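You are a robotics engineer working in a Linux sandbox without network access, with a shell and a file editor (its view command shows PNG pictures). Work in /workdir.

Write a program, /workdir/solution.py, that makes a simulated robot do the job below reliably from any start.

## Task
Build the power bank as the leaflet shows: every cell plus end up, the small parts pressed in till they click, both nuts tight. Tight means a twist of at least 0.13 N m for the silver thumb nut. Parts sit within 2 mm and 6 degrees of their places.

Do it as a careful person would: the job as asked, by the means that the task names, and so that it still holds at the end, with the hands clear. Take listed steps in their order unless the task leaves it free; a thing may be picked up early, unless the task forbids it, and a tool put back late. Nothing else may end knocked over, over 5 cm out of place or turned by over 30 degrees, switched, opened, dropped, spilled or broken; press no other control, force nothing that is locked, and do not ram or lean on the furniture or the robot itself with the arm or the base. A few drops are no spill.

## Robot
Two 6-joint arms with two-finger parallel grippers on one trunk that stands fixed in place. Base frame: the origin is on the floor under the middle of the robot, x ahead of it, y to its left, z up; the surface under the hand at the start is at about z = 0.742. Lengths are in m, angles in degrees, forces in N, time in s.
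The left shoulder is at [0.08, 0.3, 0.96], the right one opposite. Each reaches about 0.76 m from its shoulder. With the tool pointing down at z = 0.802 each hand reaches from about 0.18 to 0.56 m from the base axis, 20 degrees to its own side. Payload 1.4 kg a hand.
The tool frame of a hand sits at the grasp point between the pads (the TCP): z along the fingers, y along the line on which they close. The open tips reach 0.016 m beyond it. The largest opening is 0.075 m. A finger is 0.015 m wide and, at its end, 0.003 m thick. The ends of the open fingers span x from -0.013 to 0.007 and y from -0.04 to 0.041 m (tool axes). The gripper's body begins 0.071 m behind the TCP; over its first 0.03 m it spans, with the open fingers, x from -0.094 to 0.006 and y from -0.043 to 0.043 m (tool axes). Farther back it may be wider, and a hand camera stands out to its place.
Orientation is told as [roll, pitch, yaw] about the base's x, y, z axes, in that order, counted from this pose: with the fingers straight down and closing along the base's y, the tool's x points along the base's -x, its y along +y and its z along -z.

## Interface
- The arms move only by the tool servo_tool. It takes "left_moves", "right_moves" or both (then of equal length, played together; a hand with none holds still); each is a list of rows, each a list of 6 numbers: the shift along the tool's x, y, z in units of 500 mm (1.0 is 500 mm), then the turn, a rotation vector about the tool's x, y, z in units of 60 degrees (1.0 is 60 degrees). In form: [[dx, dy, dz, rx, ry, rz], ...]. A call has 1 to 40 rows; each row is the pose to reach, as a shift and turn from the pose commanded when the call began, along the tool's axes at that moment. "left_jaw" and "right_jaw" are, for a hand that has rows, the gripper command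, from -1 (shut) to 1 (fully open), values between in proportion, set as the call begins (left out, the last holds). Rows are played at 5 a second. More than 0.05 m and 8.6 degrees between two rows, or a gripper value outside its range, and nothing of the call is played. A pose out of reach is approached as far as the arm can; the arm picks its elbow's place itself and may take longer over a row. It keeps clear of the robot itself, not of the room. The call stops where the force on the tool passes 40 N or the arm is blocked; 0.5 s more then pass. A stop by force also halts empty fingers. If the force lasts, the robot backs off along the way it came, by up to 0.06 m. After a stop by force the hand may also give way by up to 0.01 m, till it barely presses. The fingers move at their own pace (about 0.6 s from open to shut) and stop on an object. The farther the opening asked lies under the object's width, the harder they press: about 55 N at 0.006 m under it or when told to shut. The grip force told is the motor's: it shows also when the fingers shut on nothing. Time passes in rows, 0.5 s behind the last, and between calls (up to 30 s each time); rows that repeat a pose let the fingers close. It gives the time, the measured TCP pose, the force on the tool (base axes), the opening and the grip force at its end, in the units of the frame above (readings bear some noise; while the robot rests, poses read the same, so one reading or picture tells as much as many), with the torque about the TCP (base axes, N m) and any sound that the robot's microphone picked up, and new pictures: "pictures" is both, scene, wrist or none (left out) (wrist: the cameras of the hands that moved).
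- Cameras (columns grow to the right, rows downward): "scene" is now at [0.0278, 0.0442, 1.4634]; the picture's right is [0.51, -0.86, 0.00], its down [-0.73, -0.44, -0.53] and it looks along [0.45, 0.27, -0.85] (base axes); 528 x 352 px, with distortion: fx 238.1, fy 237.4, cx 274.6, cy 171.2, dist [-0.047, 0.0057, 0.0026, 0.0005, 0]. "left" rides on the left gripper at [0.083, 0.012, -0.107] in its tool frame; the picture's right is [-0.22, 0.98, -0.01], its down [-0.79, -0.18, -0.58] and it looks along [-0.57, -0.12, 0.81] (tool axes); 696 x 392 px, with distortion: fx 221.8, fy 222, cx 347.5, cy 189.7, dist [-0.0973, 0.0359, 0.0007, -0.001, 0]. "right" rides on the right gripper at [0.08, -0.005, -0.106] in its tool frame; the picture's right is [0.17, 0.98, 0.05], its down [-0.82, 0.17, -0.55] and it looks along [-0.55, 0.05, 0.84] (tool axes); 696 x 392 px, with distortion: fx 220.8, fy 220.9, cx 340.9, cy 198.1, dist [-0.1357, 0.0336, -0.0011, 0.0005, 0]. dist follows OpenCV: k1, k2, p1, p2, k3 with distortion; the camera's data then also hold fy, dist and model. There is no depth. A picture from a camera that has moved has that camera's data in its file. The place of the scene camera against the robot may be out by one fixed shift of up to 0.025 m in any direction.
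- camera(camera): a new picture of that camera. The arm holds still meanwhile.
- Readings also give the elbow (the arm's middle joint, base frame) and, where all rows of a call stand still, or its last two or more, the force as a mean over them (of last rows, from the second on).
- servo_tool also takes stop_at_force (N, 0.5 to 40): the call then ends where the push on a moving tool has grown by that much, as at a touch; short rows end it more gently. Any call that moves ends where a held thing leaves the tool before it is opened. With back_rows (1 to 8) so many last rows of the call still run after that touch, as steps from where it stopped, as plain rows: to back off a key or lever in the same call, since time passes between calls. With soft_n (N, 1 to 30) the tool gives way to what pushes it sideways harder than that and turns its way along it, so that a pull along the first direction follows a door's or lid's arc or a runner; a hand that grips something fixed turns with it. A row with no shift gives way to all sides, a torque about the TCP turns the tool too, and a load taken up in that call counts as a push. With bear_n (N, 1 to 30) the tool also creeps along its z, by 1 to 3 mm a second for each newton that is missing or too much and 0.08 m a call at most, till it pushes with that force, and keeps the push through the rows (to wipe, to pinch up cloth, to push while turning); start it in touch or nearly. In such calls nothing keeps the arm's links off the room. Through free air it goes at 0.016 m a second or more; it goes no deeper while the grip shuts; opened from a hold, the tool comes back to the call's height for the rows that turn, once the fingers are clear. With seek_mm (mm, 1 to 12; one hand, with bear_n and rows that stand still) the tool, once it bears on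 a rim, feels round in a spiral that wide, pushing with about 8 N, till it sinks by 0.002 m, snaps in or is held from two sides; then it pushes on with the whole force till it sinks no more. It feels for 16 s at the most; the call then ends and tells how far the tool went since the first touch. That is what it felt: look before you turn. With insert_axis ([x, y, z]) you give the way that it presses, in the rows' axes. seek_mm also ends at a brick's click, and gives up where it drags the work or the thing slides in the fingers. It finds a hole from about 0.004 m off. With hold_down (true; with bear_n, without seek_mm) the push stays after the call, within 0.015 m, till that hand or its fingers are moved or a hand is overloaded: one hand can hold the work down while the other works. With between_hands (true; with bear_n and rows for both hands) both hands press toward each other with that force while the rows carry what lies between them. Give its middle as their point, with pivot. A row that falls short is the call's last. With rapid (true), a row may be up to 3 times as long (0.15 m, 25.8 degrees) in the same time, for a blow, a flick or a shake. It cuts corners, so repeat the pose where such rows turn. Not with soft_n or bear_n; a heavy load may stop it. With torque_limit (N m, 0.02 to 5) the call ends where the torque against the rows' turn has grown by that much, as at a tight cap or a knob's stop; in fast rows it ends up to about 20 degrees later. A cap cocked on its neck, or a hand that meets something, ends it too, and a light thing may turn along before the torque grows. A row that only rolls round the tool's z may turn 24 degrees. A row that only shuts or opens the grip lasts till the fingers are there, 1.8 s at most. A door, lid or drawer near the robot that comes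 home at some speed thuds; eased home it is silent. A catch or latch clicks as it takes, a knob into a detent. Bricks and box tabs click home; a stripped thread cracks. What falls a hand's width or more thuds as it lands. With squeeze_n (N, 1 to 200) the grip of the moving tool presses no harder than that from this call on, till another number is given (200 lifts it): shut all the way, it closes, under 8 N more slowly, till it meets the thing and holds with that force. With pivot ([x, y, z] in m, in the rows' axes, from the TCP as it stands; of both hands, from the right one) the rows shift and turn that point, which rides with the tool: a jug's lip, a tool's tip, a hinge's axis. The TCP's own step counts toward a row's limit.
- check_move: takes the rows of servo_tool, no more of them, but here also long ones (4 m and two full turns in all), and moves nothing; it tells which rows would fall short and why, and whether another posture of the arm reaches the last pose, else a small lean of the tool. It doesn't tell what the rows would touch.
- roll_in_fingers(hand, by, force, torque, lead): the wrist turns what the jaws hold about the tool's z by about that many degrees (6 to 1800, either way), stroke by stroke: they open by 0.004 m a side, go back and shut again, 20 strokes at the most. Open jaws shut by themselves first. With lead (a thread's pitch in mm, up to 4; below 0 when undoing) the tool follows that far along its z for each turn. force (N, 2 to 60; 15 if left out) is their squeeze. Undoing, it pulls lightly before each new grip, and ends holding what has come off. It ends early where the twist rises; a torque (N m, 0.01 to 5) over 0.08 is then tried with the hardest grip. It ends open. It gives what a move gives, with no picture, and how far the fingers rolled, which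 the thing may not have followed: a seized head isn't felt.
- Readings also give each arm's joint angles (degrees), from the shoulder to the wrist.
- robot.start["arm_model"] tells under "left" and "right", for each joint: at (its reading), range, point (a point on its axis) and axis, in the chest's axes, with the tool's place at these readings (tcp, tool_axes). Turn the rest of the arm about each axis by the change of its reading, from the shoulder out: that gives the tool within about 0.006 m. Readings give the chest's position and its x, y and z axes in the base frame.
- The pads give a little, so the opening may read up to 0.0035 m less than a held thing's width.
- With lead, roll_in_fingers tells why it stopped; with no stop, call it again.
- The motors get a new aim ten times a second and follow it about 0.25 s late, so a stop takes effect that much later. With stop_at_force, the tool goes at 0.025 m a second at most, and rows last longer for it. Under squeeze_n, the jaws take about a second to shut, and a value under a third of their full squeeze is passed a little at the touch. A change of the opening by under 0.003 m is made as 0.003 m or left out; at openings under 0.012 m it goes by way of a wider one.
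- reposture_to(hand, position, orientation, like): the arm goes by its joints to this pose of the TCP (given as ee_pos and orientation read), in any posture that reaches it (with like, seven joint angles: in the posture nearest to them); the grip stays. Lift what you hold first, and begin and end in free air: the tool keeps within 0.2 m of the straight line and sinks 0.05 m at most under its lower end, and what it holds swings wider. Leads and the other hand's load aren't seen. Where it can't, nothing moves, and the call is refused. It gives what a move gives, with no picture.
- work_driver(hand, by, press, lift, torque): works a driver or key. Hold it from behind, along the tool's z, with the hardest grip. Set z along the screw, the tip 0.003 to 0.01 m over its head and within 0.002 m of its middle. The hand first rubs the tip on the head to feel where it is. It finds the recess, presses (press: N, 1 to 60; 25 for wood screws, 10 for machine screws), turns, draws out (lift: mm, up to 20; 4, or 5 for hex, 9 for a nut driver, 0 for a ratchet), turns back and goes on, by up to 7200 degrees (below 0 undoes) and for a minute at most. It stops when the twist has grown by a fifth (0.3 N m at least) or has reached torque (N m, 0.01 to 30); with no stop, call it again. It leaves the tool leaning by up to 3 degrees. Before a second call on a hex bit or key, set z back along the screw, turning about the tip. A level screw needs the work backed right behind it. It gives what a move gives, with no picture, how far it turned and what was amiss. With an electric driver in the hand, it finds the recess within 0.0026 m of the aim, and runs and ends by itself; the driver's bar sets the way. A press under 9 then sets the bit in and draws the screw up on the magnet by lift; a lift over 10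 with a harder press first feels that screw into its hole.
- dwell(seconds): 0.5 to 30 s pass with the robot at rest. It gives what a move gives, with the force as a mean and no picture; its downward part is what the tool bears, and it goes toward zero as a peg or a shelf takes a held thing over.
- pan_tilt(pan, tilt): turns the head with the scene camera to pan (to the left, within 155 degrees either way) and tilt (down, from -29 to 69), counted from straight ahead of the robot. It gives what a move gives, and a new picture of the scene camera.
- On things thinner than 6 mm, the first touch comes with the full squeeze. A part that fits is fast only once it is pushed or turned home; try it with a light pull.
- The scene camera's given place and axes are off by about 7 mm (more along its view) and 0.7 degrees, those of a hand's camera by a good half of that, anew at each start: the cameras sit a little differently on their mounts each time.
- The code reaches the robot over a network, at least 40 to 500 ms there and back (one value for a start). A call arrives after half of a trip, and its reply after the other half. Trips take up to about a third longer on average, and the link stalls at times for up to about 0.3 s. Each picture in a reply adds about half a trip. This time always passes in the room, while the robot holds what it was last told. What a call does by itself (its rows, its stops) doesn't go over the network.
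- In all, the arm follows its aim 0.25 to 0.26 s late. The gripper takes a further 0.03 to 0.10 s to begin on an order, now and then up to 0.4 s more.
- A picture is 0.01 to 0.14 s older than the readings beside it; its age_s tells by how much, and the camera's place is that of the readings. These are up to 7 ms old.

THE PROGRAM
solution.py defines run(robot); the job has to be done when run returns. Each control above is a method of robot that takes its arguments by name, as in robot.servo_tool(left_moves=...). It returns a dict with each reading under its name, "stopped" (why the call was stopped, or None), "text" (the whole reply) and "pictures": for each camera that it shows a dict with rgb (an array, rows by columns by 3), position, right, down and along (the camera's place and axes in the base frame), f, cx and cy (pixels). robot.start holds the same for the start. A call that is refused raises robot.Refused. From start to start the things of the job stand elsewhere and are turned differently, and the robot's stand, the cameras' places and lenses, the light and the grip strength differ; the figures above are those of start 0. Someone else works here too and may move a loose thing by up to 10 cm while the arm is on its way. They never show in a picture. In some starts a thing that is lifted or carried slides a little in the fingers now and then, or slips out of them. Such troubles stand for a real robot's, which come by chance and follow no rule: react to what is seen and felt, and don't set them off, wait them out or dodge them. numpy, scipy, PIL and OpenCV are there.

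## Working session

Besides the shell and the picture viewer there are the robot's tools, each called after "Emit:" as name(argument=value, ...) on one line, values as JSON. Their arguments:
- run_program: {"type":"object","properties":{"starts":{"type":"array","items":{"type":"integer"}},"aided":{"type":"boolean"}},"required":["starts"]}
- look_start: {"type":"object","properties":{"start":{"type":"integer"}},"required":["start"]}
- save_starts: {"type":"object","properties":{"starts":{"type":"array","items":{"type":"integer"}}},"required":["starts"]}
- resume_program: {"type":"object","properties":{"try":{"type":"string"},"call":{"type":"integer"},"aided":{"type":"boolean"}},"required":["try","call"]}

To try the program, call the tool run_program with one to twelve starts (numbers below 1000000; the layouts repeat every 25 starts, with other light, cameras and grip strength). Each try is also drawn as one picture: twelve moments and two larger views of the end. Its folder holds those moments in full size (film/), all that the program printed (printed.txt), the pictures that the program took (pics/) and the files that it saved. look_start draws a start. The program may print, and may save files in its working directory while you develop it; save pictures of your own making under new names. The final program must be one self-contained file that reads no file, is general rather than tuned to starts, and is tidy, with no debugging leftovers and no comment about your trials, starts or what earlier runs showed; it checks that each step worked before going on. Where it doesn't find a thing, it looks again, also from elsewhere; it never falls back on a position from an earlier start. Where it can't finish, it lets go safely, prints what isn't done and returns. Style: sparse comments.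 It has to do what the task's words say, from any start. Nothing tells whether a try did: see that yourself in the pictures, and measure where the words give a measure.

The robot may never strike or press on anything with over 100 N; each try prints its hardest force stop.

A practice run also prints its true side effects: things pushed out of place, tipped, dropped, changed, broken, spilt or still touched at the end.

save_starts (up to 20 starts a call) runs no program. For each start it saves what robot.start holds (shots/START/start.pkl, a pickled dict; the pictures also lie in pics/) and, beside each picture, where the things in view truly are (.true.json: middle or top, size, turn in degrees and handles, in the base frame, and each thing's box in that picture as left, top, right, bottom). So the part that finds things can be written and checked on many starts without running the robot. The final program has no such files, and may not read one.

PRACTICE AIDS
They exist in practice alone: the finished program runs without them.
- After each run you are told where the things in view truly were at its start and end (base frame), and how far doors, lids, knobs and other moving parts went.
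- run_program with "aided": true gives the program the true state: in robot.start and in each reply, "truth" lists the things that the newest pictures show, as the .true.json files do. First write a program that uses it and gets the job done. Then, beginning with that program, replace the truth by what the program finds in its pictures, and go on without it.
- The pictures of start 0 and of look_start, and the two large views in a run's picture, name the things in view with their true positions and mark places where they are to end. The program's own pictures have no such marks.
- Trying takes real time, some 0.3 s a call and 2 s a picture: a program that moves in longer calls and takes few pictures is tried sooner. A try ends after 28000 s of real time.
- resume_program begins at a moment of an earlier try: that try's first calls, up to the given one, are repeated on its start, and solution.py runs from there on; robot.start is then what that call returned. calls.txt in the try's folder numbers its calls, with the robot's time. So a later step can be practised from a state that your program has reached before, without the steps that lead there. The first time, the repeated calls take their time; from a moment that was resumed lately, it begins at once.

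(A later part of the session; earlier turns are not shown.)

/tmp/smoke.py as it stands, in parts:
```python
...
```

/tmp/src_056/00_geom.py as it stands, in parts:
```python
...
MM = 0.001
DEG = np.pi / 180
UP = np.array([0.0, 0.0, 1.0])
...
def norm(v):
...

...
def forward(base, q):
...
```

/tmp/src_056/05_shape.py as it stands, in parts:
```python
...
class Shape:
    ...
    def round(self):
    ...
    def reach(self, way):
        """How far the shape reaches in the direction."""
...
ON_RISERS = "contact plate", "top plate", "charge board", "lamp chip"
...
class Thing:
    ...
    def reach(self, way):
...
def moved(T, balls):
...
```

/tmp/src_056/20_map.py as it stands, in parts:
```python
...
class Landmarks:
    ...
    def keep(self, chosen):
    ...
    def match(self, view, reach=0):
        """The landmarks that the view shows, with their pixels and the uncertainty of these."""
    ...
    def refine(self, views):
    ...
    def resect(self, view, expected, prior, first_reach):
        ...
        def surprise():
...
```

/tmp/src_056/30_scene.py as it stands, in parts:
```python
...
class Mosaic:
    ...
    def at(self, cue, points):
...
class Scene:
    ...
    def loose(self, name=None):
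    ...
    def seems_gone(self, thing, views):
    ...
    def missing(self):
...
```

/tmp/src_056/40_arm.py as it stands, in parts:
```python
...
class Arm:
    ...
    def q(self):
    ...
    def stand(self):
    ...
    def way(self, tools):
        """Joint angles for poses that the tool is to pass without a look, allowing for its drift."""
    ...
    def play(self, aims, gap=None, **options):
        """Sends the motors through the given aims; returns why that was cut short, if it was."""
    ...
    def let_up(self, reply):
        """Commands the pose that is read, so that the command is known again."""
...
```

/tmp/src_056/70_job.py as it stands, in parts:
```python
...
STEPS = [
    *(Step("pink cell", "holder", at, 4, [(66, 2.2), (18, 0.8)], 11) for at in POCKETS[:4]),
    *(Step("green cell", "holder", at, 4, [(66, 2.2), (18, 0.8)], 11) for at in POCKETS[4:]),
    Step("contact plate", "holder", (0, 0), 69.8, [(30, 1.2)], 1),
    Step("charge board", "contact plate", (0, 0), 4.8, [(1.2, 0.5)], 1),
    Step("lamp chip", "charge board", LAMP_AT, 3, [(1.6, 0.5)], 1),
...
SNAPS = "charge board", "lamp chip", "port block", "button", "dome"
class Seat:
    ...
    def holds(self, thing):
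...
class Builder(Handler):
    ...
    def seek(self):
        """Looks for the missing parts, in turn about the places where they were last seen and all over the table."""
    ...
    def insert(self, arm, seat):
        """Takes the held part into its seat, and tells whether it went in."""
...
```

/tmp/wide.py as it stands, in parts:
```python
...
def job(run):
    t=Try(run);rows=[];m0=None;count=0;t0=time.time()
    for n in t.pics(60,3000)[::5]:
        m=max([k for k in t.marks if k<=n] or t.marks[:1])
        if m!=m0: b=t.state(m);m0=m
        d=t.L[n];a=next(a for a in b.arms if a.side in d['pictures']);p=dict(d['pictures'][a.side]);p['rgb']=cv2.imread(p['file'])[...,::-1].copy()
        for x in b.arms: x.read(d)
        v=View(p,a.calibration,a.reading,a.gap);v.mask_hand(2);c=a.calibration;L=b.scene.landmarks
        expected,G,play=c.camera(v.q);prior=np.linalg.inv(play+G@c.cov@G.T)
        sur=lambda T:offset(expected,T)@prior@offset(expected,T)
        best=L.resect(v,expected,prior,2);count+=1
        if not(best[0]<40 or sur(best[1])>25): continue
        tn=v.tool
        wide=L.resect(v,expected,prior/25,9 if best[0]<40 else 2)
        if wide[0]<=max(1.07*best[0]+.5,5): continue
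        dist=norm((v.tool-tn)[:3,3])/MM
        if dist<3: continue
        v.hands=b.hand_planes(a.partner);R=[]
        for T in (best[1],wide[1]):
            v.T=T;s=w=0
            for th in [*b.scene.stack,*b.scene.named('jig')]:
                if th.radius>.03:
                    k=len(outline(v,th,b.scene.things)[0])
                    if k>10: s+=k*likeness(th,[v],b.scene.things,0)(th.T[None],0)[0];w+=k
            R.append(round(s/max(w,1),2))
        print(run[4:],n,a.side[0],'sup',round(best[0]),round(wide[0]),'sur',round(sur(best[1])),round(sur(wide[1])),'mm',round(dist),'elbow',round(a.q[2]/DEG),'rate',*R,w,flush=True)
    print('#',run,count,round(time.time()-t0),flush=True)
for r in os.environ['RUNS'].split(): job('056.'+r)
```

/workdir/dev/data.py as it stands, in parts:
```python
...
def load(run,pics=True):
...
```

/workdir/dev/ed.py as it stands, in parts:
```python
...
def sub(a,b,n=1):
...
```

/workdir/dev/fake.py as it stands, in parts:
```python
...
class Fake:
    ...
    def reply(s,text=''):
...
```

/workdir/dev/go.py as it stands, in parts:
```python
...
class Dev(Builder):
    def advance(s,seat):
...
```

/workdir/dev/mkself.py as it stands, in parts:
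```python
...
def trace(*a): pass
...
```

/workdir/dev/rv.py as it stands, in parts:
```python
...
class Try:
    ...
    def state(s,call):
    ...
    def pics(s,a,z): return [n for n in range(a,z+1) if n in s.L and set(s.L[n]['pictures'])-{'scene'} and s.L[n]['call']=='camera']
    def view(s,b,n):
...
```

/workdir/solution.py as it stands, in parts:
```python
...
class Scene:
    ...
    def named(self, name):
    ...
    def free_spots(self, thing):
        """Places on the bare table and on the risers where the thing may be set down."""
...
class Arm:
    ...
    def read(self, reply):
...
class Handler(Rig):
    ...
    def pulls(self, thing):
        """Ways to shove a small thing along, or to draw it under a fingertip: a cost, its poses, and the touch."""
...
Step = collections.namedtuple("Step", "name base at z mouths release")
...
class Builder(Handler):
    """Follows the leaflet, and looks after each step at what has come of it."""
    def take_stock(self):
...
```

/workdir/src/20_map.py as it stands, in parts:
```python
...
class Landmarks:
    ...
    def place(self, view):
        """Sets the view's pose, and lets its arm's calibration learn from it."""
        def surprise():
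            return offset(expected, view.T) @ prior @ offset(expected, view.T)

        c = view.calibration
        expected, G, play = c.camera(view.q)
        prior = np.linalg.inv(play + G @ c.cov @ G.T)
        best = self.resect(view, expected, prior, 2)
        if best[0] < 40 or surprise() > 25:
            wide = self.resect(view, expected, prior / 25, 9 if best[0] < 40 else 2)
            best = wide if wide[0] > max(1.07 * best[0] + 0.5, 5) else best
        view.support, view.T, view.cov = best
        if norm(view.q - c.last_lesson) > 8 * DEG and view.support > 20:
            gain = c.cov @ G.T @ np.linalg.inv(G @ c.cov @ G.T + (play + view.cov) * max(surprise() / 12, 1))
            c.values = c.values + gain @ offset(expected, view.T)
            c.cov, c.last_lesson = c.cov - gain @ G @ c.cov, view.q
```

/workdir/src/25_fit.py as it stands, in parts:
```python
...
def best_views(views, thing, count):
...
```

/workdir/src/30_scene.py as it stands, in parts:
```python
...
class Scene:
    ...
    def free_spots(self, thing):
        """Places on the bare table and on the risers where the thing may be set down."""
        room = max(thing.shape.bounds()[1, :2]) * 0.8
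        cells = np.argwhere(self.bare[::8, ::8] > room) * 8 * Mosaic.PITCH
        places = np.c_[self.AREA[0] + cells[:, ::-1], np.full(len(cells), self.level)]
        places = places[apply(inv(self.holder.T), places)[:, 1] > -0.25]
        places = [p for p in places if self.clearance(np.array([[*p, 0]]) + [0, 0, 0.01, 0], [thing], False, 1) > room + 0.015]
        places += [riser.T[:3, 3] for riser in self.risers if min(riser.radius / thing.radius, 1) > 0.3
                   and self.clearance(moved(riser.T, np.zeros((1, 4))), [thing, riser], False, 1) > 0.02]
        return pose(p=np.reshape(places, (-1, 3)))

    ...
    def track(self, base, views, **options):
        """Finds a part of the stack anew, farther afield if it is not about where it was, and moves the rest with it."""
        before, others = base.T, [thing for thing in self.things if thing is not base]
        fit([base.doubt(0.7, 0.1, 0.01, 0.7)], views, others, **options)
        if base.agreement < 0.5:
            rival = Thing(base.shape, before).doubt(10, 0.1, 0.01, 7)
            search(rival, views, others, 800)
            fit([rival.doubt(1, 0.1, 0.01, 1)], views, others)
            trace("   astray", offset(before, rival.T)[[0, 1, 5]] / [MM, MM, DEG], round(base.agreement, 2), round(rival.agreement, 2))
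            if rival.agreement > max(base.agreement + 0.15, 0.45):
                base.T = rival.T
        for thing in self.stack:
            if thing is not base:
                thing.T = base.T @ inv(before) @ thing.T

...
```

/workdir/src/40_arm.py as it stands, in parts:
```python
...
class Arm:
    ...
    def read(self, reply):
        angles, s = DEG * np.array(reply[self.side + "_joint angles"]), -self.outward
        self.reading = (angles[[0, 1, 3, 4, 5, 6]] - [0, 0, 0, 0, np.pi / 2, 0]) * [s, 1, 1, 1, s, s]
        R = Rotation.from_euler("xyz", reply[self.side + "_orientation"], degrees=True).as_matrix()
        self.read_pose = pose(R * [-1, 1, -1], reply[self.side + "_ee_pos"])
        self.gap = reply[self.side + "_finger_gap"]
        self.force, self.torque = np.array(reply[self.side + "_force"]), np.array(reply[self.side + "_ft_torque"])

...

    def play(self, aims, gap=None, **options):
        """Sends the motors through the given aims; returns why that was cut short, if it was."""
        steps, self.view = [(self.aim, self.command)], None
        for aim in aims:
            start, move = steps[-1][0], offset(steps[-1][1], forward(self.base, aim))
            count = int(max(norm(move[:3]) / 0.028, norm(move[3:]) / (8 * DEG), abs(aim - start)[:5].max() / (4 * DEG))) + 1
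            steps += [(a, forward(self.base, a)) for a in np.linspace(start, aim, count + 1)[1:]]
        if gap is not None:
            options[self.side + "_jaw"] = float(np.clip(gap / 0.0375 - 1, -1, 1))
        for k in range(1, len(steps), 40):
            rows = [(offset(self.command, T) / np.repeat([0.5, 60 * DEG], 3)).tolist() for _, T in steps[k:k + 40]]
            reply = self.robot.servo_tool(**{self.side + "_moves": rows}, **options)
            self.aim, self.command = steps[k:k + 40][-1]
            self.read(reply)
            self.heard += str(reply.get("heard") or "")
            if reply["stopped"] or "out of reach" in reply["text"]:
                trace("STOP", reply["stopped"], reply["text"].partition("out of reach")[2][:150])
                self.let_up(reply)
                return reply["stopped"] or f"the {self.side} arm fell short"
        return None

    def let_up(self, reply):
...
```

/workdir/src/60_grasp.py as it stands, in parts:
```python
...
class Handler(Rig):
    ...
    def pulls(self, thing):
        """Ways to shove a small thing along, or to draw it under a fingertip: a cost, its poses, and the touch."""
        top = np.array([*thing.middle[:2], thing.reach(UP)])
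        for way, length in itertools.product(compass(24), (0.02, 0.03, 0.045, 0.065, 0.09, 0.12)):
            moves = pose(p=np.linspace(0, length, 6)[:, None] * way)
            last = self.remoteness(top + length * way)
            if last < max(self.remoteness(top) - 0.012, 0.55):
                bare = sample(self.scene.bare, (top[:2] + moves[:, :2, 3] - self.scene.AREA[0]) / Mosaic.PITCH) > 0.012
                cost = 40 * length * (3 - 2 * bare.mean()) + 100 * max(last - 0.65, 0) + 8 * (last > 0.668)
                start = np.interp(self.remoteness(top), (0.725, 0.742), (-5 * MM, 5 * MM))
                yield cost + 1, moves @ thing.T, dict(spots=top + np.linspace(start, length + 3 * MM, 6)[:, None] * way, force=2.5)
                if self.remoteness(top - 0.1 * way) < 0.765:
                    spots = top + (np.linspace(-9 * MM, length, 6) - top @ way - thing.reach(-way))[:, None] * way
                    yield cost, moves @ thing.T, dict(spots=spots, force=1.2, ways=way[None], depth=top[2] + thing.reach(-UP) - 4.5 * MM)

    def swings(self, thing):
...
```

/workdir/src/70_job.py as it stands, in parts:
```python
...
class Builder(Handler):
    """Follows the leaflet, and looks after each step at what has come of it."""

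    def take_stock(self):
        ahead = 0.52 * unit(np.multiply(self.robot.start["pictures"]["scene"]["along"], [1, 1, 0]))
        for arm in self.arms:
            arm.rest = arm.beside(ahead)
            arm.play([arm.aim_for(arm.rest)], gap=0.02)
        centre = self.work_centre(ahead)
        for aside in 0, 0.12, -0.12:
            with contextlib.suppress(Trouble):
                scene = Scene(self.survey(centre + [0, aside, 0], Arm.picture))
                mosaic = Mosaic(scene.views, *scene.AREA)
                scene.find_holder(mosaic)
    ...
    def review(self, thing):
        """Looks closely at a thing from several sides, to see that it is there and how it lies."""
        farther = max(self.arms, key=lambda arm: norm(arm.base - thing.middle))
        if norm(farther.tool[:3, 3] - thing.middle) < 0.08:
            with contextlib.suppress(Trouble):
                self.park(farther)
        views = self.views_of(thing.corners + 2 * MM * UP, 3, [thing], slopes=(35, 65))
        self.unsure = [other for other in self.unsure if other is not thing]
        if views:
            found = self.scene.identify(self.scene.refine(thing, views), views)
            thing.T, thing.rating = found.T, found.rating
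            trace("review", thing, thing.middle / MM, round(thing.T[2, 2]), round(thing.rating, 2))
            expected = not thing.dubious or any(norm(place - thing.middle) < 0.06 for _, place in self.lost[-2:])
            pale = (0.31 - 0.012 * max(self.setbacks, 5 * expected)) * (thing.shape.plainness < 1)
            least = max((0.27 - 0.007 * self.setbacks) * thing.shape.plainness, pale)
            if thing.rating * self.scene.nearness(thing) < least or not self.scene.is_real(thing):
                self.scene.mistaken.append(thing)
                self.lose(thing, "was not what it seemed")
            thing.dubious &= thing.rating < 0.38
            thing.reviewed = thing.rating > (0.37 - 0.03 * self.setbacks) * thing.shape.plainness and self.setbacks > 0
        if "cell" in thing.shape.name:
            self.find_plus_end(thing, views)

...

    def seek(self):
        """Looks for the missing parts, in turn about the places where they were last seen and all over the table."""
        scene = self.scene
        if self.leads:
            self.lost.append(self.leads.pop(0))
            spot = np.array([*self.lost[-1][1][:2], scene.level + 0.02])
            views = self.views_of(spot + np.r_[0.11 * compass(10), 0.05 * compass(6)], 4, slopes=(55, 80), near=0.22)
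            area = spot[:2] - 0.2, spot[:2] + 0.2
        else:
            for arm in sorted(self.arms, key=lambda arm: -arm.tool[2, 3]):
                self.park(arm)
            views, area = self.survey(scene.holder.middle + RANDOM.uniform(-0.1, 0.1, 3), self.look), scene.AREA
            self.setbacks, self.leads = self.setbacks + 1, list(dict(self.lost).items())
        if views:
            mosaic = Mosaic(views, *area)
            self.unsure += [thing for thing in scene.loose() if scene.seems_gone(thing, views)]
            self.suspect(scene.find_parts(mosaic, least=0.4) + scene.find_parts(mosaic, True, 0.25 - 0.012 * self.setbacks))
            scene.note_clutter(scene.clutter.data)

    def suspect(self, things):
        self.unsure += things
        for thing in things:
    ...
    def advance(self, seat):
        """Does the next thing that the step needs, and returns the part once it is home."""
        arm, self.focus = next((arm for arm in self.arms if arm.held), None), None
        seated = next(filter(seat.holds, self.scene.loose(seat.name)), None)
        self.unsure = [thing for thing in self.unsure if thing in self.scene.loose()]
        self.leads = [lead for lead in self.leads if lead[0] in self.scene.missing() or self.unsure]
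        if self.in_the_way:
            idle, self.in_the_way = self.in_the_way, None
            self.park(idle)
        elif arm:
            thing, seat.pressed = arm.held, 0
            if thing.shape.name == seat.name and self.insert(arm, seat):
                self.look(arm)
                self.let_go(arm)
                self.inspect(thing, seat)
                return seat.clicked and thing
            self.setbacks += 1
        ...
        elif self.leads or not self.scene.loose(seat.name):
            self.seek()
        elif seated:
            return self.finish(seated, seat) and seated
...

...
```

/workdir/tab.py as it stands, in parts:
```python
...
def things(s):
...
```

```bash
cd /workdir && python - <<'E'
import sys;sys.path.insert(0,'dev')
from ed import *
sub('''            best = wide if wide[0] > max(1.07 * best[0] + 0.5, 5) else best
''','''            # Landmarks that put the hand where it cannot be have been moved.
            best = wide if wide[0] > max(1.07 * best[0] + 0.5, 5) and surprise() < 150 else best
''')
sub('max(base.agreement + 0.15, 0.45)','max(base.agreement + 0.15, 0.6)')
sub('''        places += [riser.T[:3, 3] for riser in self.risers if min(riser.radius / thing.radius, 1) > 0.3
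''','''        places += [riser.T[:3, 3] for riser in self.risers if thing.shape.name in ON_RISERS and riser.radius > 0.3 * thing.radius
''')
sub('''    def play(self, aims, gap=None, **options):''','''    def play(self, aims, gap=None, again=True, **options):''')
sub('''                self.let_up(reply)
                return reply["stopped"] or''','''                self.let_up(reply)
                if again and not reply["stopped"] and "(row 1: the arm can't take" in reply["text"]:
                    return self.play([aim for aim, _ in steps[k:]], again=False, **options)
                return reply["stopped"] or''')
sub('''                    yield cost, moves @ thing.T, dict(spots=spots, force=1.2, ways=way[None], depth=top[2] + thing.reach(-UP) - 4.5 * MM)
''','''                    shove = dict(spots=spots, force=1.2, ways=way[None], depth=top[2] + thing.reach(-UP) - 4.5 * MM)
                    yield cost + 20 * (thing.shape.name == "dome"), moves @ thing.T, shove
''')
sub('''                self.scene.mistaken.append(thing)
''','''                self.scene.mistaken.append(thing)
                self.setbacks -= thing.origin is not None
''')
sub('''    def seek(self):
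''','''    def seek(self, seat):
''')
sub('''            self.unsure += [thing for thing in scene.loose() if scene.seems_gone(thing, views)]
''','''            self.unsure += [thing for thing in scene.loose() if scene.seems_gone(thing, views)]
            if seat.name in scene.missing() and seat.name in (*SNAPS, "nut") and not any(map(seat.holds, scene.loose(seat.name))):
                seated = Thing(scene.shapes[seat.name], seat.at())
                if scene.refine(seated, best_views(views, seated, 5), 1.5, 1.5).rating > 0.45 and seat.holds(seated):
                    scene.things.append(seated)
''')
sub('''            self.seek()
''','''            self.seek(seat)
''')
E
grep -n "setbacks" src/*.py | grep -v "+=" | cut -c1-170; grep -n "ADV" runs/056_start504/trace.txt | awk '$2=="ADV"' | sed -n '1,400p' | awk -F'[: ]' '$2>1430{printf "%s ",$2}'; grep -E "TROUBLE|found" runs/056_start504/trace.txt | awk '$1>1430' | cut -c1-110 | head -20
timeout 200 dev/r <<'E'
from rv import *
for run,s,spans,steps in (('056.511',1284,[(1310,1321),(1322,1365),(1366,1378),(1424,1434)],(16,17)),('056.500',None,None,(9,10,11,14,15,16,17)),('056.502',None,None,(9,10,11,14,15,16,17))):
    t=Try(run)
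    adv={}
    for l in open(t.dir+'/trace.txt'):
        w=l.split()
        if w[1:2]==['ADV']: adv.setdefault(int(w[2]),int(w[0]))
    for k in steps:
        b=t.state(s or adv[k]);b.focus=None
        for a,z in spans or [(adv[k]-4,adv[k])]:
            views=t.views(b,a,z);seat=Seat(STEPS[k],b.scene)
            th=Thing(b.scene.shapes[seat.name],seat.at());vs=best_views(views,th,5)
            b.scene.refine(th,vs,1.5,1.5)
            print(run,k,seat.name,len(vs),round(th.rating,2),seat.holds(th))
th=Thing(b.scene.shapes['nut'],seat.at());print(b.scene.refine(th,[],1.5,1.5).rating)
E
```

```text
src/60_grasp.py:82:    setbacks = 0
src/60_grasp.py:308:        if abs(arm.tool - T)[:3, 3].max() > (5 + 0.5 * self.setbacks) * MM:
src/60_grasp.py:481:                   and self.clearance(arm, arm.swung(q, -3 * MM * bool(roll)), arm.hand(0), [thing]) > (1.5 - min(self.setbacks, 3)) * MM
src/60_grasp.py:544:                thing.T, cost = poses[-1], cost + RANDOM.uniform(0, min(0.4 * self.setbacks ** 2, 3))
src/70_job.py:98:            pale = (0.31 - 0.012 * max(self.setbacks, 5 * expected)) * (thing.shape.plainness < 1)
src/70_job.py:99:            least = max((0.27 - 0.007 * self.setbacks) * thing.shape.plainness, pale)
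src/70_job.py:102:                self.setbacks -= thing.origin is not None
src/70_job.py:105:            thing.reviewed = thing.rating > (0.37 - 0.03 * self.setbacks) * thing.shape.plainness and self.setbacks > 0
src/70_job.py:130:            self.setbacks, self.leads = self.setbacks + 1, list(dict(self.lost).items())
src/70_job.py:138:            self.suspect(scene.find_parts(mosaic, least=0.4) + scene.find_parts(mosaic, True, 0.25 - 0.012 * self.setbacks))
src/70_job.py:326:        seat, self.setbacks, reason = Seat(step, self.scene), 0, f"the {step.name} does not go home"
src/70_job.py:332:                thing, reason, self.setbacks = None, str(trouble), self.setbacks + 1
src/70_job.py:337:            if self.setbacks > 12:
1433 1441 1451 1513 1597 1609 1620 1627 1635 1645 1652 1659 1669 1745 1757 1758 1773 1774 1884 1905 1912 1956 1967 1975 1984 1995 2003 1433 TROUBLE the nut has moved 
1597 TROUBLE the nut is not to be seen in its place 
1609 found [(nut, 28), (nut, 25)]
1609 found [(nut, 25), (nut, 19)]
1627 TROUBLE the dome was not what it seemed 
1635 TROUBLE the nut was not what it seemed 
1645 found [(dome, 32), (dome, 28)]
1645 found [(nut, 23), (nut, 21)]
1645 found [(dome, 29), (dome, 15)]
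1645 found [(nut, 25), (nut, 19)]
1757 TROUBLE the right arm fell short 
1773 TROUBLE the right arm fell short 
1912 TROUBLE the nut was not what it seemed 
1956 found [(nut, 19), (nut, 18)]
1956 found [(nut, 20), (nut, 19)]
1967 TROUBLE the button was not what it seemed 
1984 TROUBLE the nut was not what it seemed 
1995 found []
1995 found [(nut, 33), (nut, 16)]
1995 found []
056.511 16 button 4 0.59 True
056.511 16 button 5 0.64 True
056.511 16 button 4 0.57 True
056.511 16 button 4 0.57 True
056.511 17 dome 4 0.08 False
056.511 17 dome 5 0.05 False
056.511 17 dome 4 0.07 False
056.511 17 dome 4 0.06 True
056.500 9 charge board 3 0.09 True
056.500 10 lamp chip 3 0.06 True
056.500 11 port block 2 0.17 False
056.500 14 nut 3 0.11 FalseTraceback (most recent call last):
  File "/tmp/r_1683.py", line 14, in <module>
    th=Thing(b.scene.shapes[seat.name],seat.at());vs=best_views(views,th,5)
                                                     ~~~~~~~~~~^^^^^^^^^^^^
  File "/workdir/src/25_fit.py", line 163, in best_views
    ways, chosen = unit(np.array([view.eye for view in views]) - thing.middle), []
                        ~~~~~~~~~~~~~~~~~~~~~~~~~~~~~~~~~~~~~~~^~~~~~~~~~~~~~
ValueError: operands could not be broadcast together with shapes (0,) (3,) 
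```

```bash
cd /workdir && for s in 500 501 502 503 504 505 506 507 508 509 510 511; do grep ADV runs/056_start$s/trace.txt | tail -1; done; for f in runs/05[345]_start*/trace.txt; do grep ADV $f | tail -1 | awk '$1>1650'; done; stat -c '%y %n' runs/056_start5*/printed.txt | cut -c12-19,36-; timeout 100 dev/r <<'E'
from rv import *
t=Try('056.511');b=t.state(1284);seat=Seat(STEPS[16],b.scene)
th=Thing(b.scene.shapes['nut'],seat.at());print(b.scene.refine(th,[],1.5,1.5).rating)
t=Try('056.504');b=t.state(803);b.focus=None
for n in (821,832,847,878,904,963,1058,1414,1458):
    v=t.view(b,n);a_=b.arms[v.side=='right'];kin=a_.stand@forward(a_.base,a_.q)
    print(n,v.side[0],round(v.support),((v.tool-kin)[:3,3]/MM).round(0),round(a_.q[2]/DEG),end=' | ')
E
```

```text
1111 ADV 17 dome t 3437 cpu 165
997 ADV 17 dome t 2798 cpu 156
1111 ADV 17 dome t 3181 cpu 183
1281 ADV 17 dome t 3874 cpu 230
2003 ADV 15 nut t 6860 cpu 546
1380 ADV 17 dome t 4311 cpu 276
1312 ADV 15 nut t 3899 cpu 431
1263 ADV 17 dome t 3692 cpu 174
973 ADV 17 dome t 2664 cpu 156
1903 ADV 17 dome t 6393 cpu 289
1880 ADV 17 dome t 5902 cpu 371
1873 ADV 16 button t 5142 cpu 443
1747 ADV 16 button t 5352 cpu 378
1673 ADV 14 nut t 4636 cpu 404
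1815 ADV 16 button t 5250 cpu 305
1714 ADV 16 button t 5516 cpu 280
23:33:29 runs/056_start500/printed.txt
23:24:20 runs/056_start501/printed.txt
23:34:41 runs/056_start502/printed.txt
23:48:08 runs/056_start503/printed.txt
00:28:24 runs/056_start504/printed.txt
23:58:29 runs/056_start505/printed.txt
23:37:08 runs/056_start506/printed.txt
23:45:53 runs/056_start507/printed.txt
23:24:01 runs/056_start508/printed.txt
00:36:55 runs/056_start509/printed.txt
00:18:04 runs/056_start510/printed.txt
23:59:57 runs/056_start511/printed.txt
0.0
821 r 20 [-10.  12.  -3.] 26 | 832 r 23 [-11.  12.  -4.] 24 | 847 r 5 [-2.  8.  1.] 47 | 878 r 17 [ 1.  9. -0.] 57 | 904 r 1 [-1.  3. -1.] 35 | 963 r 23 [ 0.  3. -0.] 55 | 1058 l 14 [ 2.  2. -1.] 107 | 1414 l 3 [ 2.  1. -0.] 62 | 1458 r 4 [ 2.  0. -2.] 76 | 
```

```bash
cd /workdir && sed -i "s/job('056.'+r)/job(r)/; s/if dist<3: continue/if dist<3 or sur(wide[1])<110: continue/" /tmp/wide.py && R=($(ls -d runs/055_start* runs/053_start* | xargs -n1 basename)) && echo ${#R[@]} && ls runs/055_start402/pics | wc -l && ls runs/053_start301/pics | wc -l; (RUNS="${R[*]:0:12}" timeout 170 dev/r < /tmp/wide.py > /tmp/w1.txt 2>&1 &) ; RUNS="${R[*]:12:12}" timeout 170 dev/r < /tmp/wide.py > /tmp/w2.txt 2>&1; sleep 3; cat /tmp/w1.txt /tmp/w2.txt | grep -v "^#" | head -90; grep -c "^#" /tmp/w1.txt /tmp/w2.txt
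```

```text
24
1056
0
start405 238 l sup 0 6 sur 0 183 mm 4 elbow 106 rate 0.0 0.0 0
start429 888 r sup 0 69 sur 0 115 mm 12 elbow 24 rate 0.07 0.33 141
start429 933 r sup 0 17 sur 0 135 mm 11 elbow 22 rate 0.13 0.47 237
start429 943 r sup 0 15 sur 0 172 mm 10 elbow 19 rate 0.13 0.44 224
start429 963 r sup 2 28 sur 4 134 mm 4 elbow 18 rate 0.07 0.42 266
start429 973 r sup 0 31 sur 0 146 mm 8 elbow 22 rate 0.01 0.47 265
start429 1011 r sup 0 20 sur 0 185 mm 8 elbow 21 rate 0.11 0.34 219
start429 1047 r sup 0 28 sur 2 148 mm 5 elbow 23 rate 0.01 0.48 259
start434 181 r sup 4 6 sur 2 123 mm 4 elbow 86 rate 0.0 0.0 0
/tmp/w1.txt:12
/tmp/w2.txt:12ls: cannot access 'runs/053_start301/pics': No such file or directory
```

```bash
cd /workdir && python - <<'E'
import sys;sys.path.insert(0,'dev')
from ed import *
sub('''            # Landmarks that put the hand where it cannot be have been moved.
            best = wide if wide[0] > max(1.07 * best[0] + 0.5, 5) and surprise() < 150 else best
''','''            credible = np.interp(view.q[2] / DEG, (30, 45), (450, 130))
            if wide[0] > max(1.07 * best[0] + 0.5, 5) and surprise() < credible:
                best = wide
            elif wide[0] > max(1.5 * best[0], 15) and surprise() > 2.5 * credible:
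                # Landmarks that put the hand where it cannot be lie on something that has been moved.
                self.keep(np.delete(np.arange(len(self.points)), self.match(view)[0]))
                best = self.resect(view, expected, prior, 2)
''')
sub('''        self.gap = reply[self.side + "_finger_gap"]
''','''        self.gap, self.time = reply[self.side + "_finger_gap"], reply["time"]
''')
sub('''            if self.setbacks > 12:
''','''            if self.setbacks > 12 or max(arm.time for arm in self.arms) > self.PATIENCE:
''')
sub('''    """Follows the leaflet, and looks after each step at what has come of it."""

''','''    """Follows the leaflet, and looks after each step at what has come of it."""

    PATIENCE = 7800

''')
E
cat > /tmp/drop.py <<'E'
from rv import *
import os
run,s,a,z,step=os.environ['ARGS'].split();s,a,z,step=map(int,(s,a,z,step))
t=Try(run);L=t.state(s).scene.landmarks;m0=None;R=[]
print(run,len(L.points),'time' in t.L[100],all('time' in d for d in t.L.values() if d['call']!='camera'))
for n in t.pics(a,z)[::step]:
    m=max(k for k in t.marks if k<=n)
    if m!=m0: b=t.state(m);m0=m;b.scene.landmarks=L;b.focus=None
    c=len(L.points);v=t.view(b,n);a_=b.arms[v.side=='right'];kin=a_.stand@forward(a_.base,a_.q);d=norm((v.tool-kin)[:3,3])/MM;R.append(d)
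    if len(L.points)<c: print(f'[{n} drop {c-len(L.points)}]',end=' ')
    if d>5: print(f'{n}{v.side[0]}:s{round(v.support)},{round(d)}mm,e{round(a_.q[2]/DEG)}',end=' ')
print('\n',len(L.points),np.percentile(R,[50,90,99]).round(1))
E
(ARGS="056.504 803 803 1450 2" timeout 150 dev/r < /tmp/drop.py > /tmp/w1.txt 2>&1; ARGS="055.429 860 860 1100 2" timeout 60 dev/r < /tmp/drop.py >> /tmp/w1.txt 2>&1 ) & ARGS="056.511 480 480 1310 2" timeout 150 dev/r < /tmp/drop.py; wait; cat /tmp/w1.txt
```

```text
056.511 1022 True True
056.504 1249 True True
Traceback (most recent call last):
  File "/tmp/r_1892.py", line 11, in <module>
    c=len(L.points);v=t.view(b,n);a_=b.arms[v.side=='right'];kin=a_.stand@forward(a_.base,a_.q);d=norm((v.tool-kin)[:3,3])/MM;R.append(d)
                      ~~~~~~^^^^^
  File "/workdir/dev/rv.py", line 16, in view
    for x in b.arms: x.read(d)
                     ~~~~~~^^^
  File "/workdir/src/40_arm.py", line 31, in read
    self.gap, self.time = reply[self.side + "_finger_gap"], reply["time"]
                                                            ~~~~~^^^^^^^^
KeyError: 'time'
055.429 1065 True True
Traceback (most recent call last):
  File "/tmp/r_1902.py", line 11, in <module>
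    c=len(L.points);v=t.view(b,n);a_=b.arms[v.side=='right'];kin=a_.stand@forward(a_.base,a_.q);d=norm((v.tool-kin)[:3,3])/MM;R.append(d)
                      ~~~~~~^^^^^
  File "/workdir/dev/rv.py", line 16, in view
    for x in b.arms: x.read(d)
                     ~~~~~~^^^
  File "/workdir/src/40_arm.py", line 31, in read
    self.gap, self.time = reply[self.side + "_finger_gap"], reply["time"]
                                                            ~~~~~^^^^^^^^
KeyError: 'time'
Traceback (most recent call last):
  File "/tmp/r_1891.py", line 11, in <module>
    c=len(L.points);v=t.view(b,n);a_=b.arms[v.side=='right'];kin=a_.stand@forward(a_.base,a_.q);d=norm((v.tool-kin)[:3,3])/MM;R.append(d)
                      ~~~~~~^^^^^
  File "/workdir/dev/rv.py", line 16, in view
    for x in b.arms: x.read(d)
                     ~~~~~~^^^
  File "/workdir/src/40_arm.py", line 31, in read
    self.gap, self.time = reply[self.side + "_finger_gap"], reply["time"]
                                                            ~~~~~^^^^^^^^
KeyError: 'time'
```

```bash
cd /workdir && python - <<'E'
import sys;sys.path.insert(0,'dev')
from ed import *
sub('reply["time"]','reply.get("time", 0.0)')
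import pickle,glob,json
print(repr(pickle.load(open(glob.glob('shots/*/start.pkl')[0],'rb'))['time']))
print({(d['call'],type(d.get('time')).__name__) for d in map(json.loads,open('runs/056_start511/log.jsonl'))})
E
(ARGS="056.504 803 803 1450 2" timeout 100 dev/r < /tmp/drop.py > /tmp/w1.txt 2>&1; ARGS="055.429 860 860 1100 2" timeout 40 dev/r < /tmp/drop.py >> /tmp/w1.txt 2>&1 ) & ARGS="056.511 480 480 1310 2" timeout 100 dev/r < /tmp/drop.py; wait; cat /tmp/w1.txt
```

```text
0.0
{('reposture_to', 'float'), ('start', 'float'), ('servo_tool', 'float'), ('camera', 'NoneType')}
056.511 1022 True True
[571 drop 40] 634r:s10,6mm,e28 
 982 [1.8 2.5 3.1]
056.504 1249 True True
819r:s24,18mm,e28 823r:s26,17mm,e29 827r:s14,17mm,e22 872r:s24,13mm,e46 876r:s16,9mm,e58 880r:s16,8mm,e58 884r:s21,8mm,e58 914r:s41,9mm,e36 918r:s31,6mm,e20 922r:s30,6mm,e16 930r:s28,7mm,e22 937r:s29,6mm,e21 946r:s213,10mm,e37 953r:s24,11mm,e38 966r:s28,10mm,e52 970r:s15,12mm,e49 [1039 drop 270] 1140r:s10,8mm,e85 [1429 drop 68] [1438 drop 98] 
 813 [ 2.2  6.6 17.4]
055.429 1065 True True
886r:s215,9mm,e42 890r:s65,13mm,e22 903r:s62,10mm,e47 925r:s20,12mm,e29 929r:s14,9mm,e22 933r:s17,10mm,e22 937r:s16,8mm,e19 941r:s17,8mm,e18 950r:s135,5mm,e40 957r:s19,10mm,e19 961r:s24,8mm,e19 965r:s28,7mm,e19 969r:s30,9mm,e21 973r:s30,9mm,e22 997r:s14,7mm,e28 1005r:s20,8mm,e22 1009r:s17,7mm,e21 1013r:s28,7mm,e20 1017r:s19,9mm,e21 1034r:s7,6mm,e55 1039r:s20,8mm,e20 1043r:s24,8mm,e23 1047r:s29,8mm,e23 1051r:s32,5mm,e21 1055r:s33,8mm,e24 
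 1065 [ 7.4  9.7 12.5]
```

```bash
cd /workdir && (timeout 150 dev/r < /tmp/smoke.py 2>&1 | tail -12 | cut -c1-200) ; python dev/build.py solution.py && python -c "import ast,solution;print('ok',len(open('solution.py').read().splitlines()))" && grep -nE "trace|# dev|open\(|pickle|truth|__import__|print\(" solution.py; grep -n "#" solution.py | grep -v "\-\-\-\-" | cut -c1-170; head -22 solution.py; awk 'length>140' solution.py | wc -l
```

```text
   depth [ -9.21  -8.91 -19.46  -2.24   2.77  -0.06] [0 0 0] hook
049.221 1204 False
   depth [ -1.76  -2.22 -10.38  -1.18   0.89   0.01] [0 0 0] seek
049.221 1204 True
   depth [-0.58 -1.22 -4.49 -0.57  0.25  0.  ] [0 0 0] stir
049.221 727 True
   depth [ -8.46 -12.24 -21.35  -3.08   2.14   0.06] [0 0 0] hook
049.221 727 True
   depth [-10.34  -1.79 -19.39  -0.97   3.26   0.2 ] [0 0 0] hook
049.221 995 False
   depth [ -2.45   0.78 -10.17   0.4    1.4    0.01] [0 0 0] seek
049.221 995 True
2842 lines; longest 150 
ok 2842
2838:        print("The power bank is built.")
2840:        print(f"Stopped: {trouble}. Not done: {', '.join(step.name for step in steps)}.")
183:        # Per joint: offset, sag per newton metre, backlash. Then the camera's place on its bracket, and the drifts.
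358:# The angles about its x at which a part can also come to rest.
469:# Sections through a finger along the tool's z: z, back x, front x, thickness.
577:# Ranges of hue, saturation and lightness, with the table as the measure of grey.
921:                # Landmarks that put the hand where it cannot be lie on something that has been moved.
973:    # A picture's edge belongs to the nearest of the shape's edges.
1618:    # Bearing from the work, distance from the shoulder, lean, turn and height of the first looks.
1846:# Place (x, y), direction and width of each pinch, the heights of the fingertips and of the part there, and a cost.
2083:        # The shutting fingers centre the part and turn it into line.
2492:# A part, what it goes on and where, the height and play of each mouth on its way in, and where it is let go (mm).
"""Builds the power bank with two arms, guided by the hand cameras."""
import collections
import contextlib
import functools
import heapq
import itertools

import cv2
import numpy as np
import scipy.sparse as sparse
from scipy import linalg, ndimage, optimize
from scipy.spatial import cKDTree
from scipy.spatial.distance import cdist
from scipy.spatial.transform import Rotation

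cv2.setNumThreads(1)

MM = 0.001
DEG = np.pi / 180
UP = np.array([0.0, 0.0, 1.0])
TABLE_GUESS = 0.742
RANDOM = np.random.default_rng(0)
7
grep: warning: stray \ before -
grep: warning: stray \ before -
grep: warning: stray \ before -
```

```bash
cd /workdir && cat > /tmp/replay.py <<'E'
import sys,json,os,numpy as np,cv2,time,traceback
sys.path[:0]=['/workdir','/workdir/dev']
import solution as S
from go import load
L=load('/workdir/runs/056_start511',False)
def full(d):
    d=dict(d);d['pictures']={k:dict(p,rgb=cv2.imread(p['file'])[...,::-1].copy()) for k,p in d['pictures'].items()};d.setdefault('text','');d['text']=d['text'] or '';d.setdefault('stopped',None);return d
class R:
    class Refused(Exception): pass
    def __init__(s): s.start=full(L[0]);s.k=0
    def __getattr__(s,name):
        def f(**kw):
            s.k+=1
            while L[s.k]['call']!=name or name=='camera' and kw['camera'] not in L[s.k]['pictures']: s.k+=1
            return full(L[s.k])
        return f
r=R();b=S.Builder(r);t0=time.time();b.take_stock();print(r.k,b.scene.things,round(time.time()-t0))
seat=S.Seat(S.STEPS[0],b.scene)
for i in range(3):
    try: b.advance(seat)
    except S.Trouble as e: print('trouble',e)
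    print(r.k,[a.time for a in b.arms])
nut=b.scene.named('nut')[0];b.scene.things.remove(nut);b.leads=[('nut',nut.middle)]
for a in b.arms: a.held=None
seat=S.Seat(S.Step('nut','holder',(0,0),90,[(6.8,.4)],4),b.scene);r.k=60
try: b.seek(seat)
except S.Trouble as e: print('trouble',e)
print('seek ok',len(list(b.pulls(b.scene.named('dome')[0]))),len(b.scene.free_spots(nut)),len(b.scene.free_spots(b.scene.named('lamp chip')[0])))
r.k=1281;L[1282]['text']="out of reach, approached as far as the arm can: row 1 (row 1: the arm can't take that pose from this posture; short by 0.0 m and 4.0 degrees)"
a=b.arms[1];print(a.play([a.aim]*4,gap=.02),r.k)
E
timeout 150 python /tmp/replay.py 2>&1 | tail -14 | cut -c1-260
```

```text
45 [holder, jig, rack, pink cell, pink cell, pink cell, pink cell, green cell, green cell, green cell, green cell, sleeve, contact plate, top plate, charge board, lamp chip, button, dome, port block, nut, nut] 61
54 [118.2, 94.0]
91 [180.5, 152.4]
trouble the nut was not what it seemed
104 [180.5, 350.8]
seek ok 272 433 439
None 1284
```

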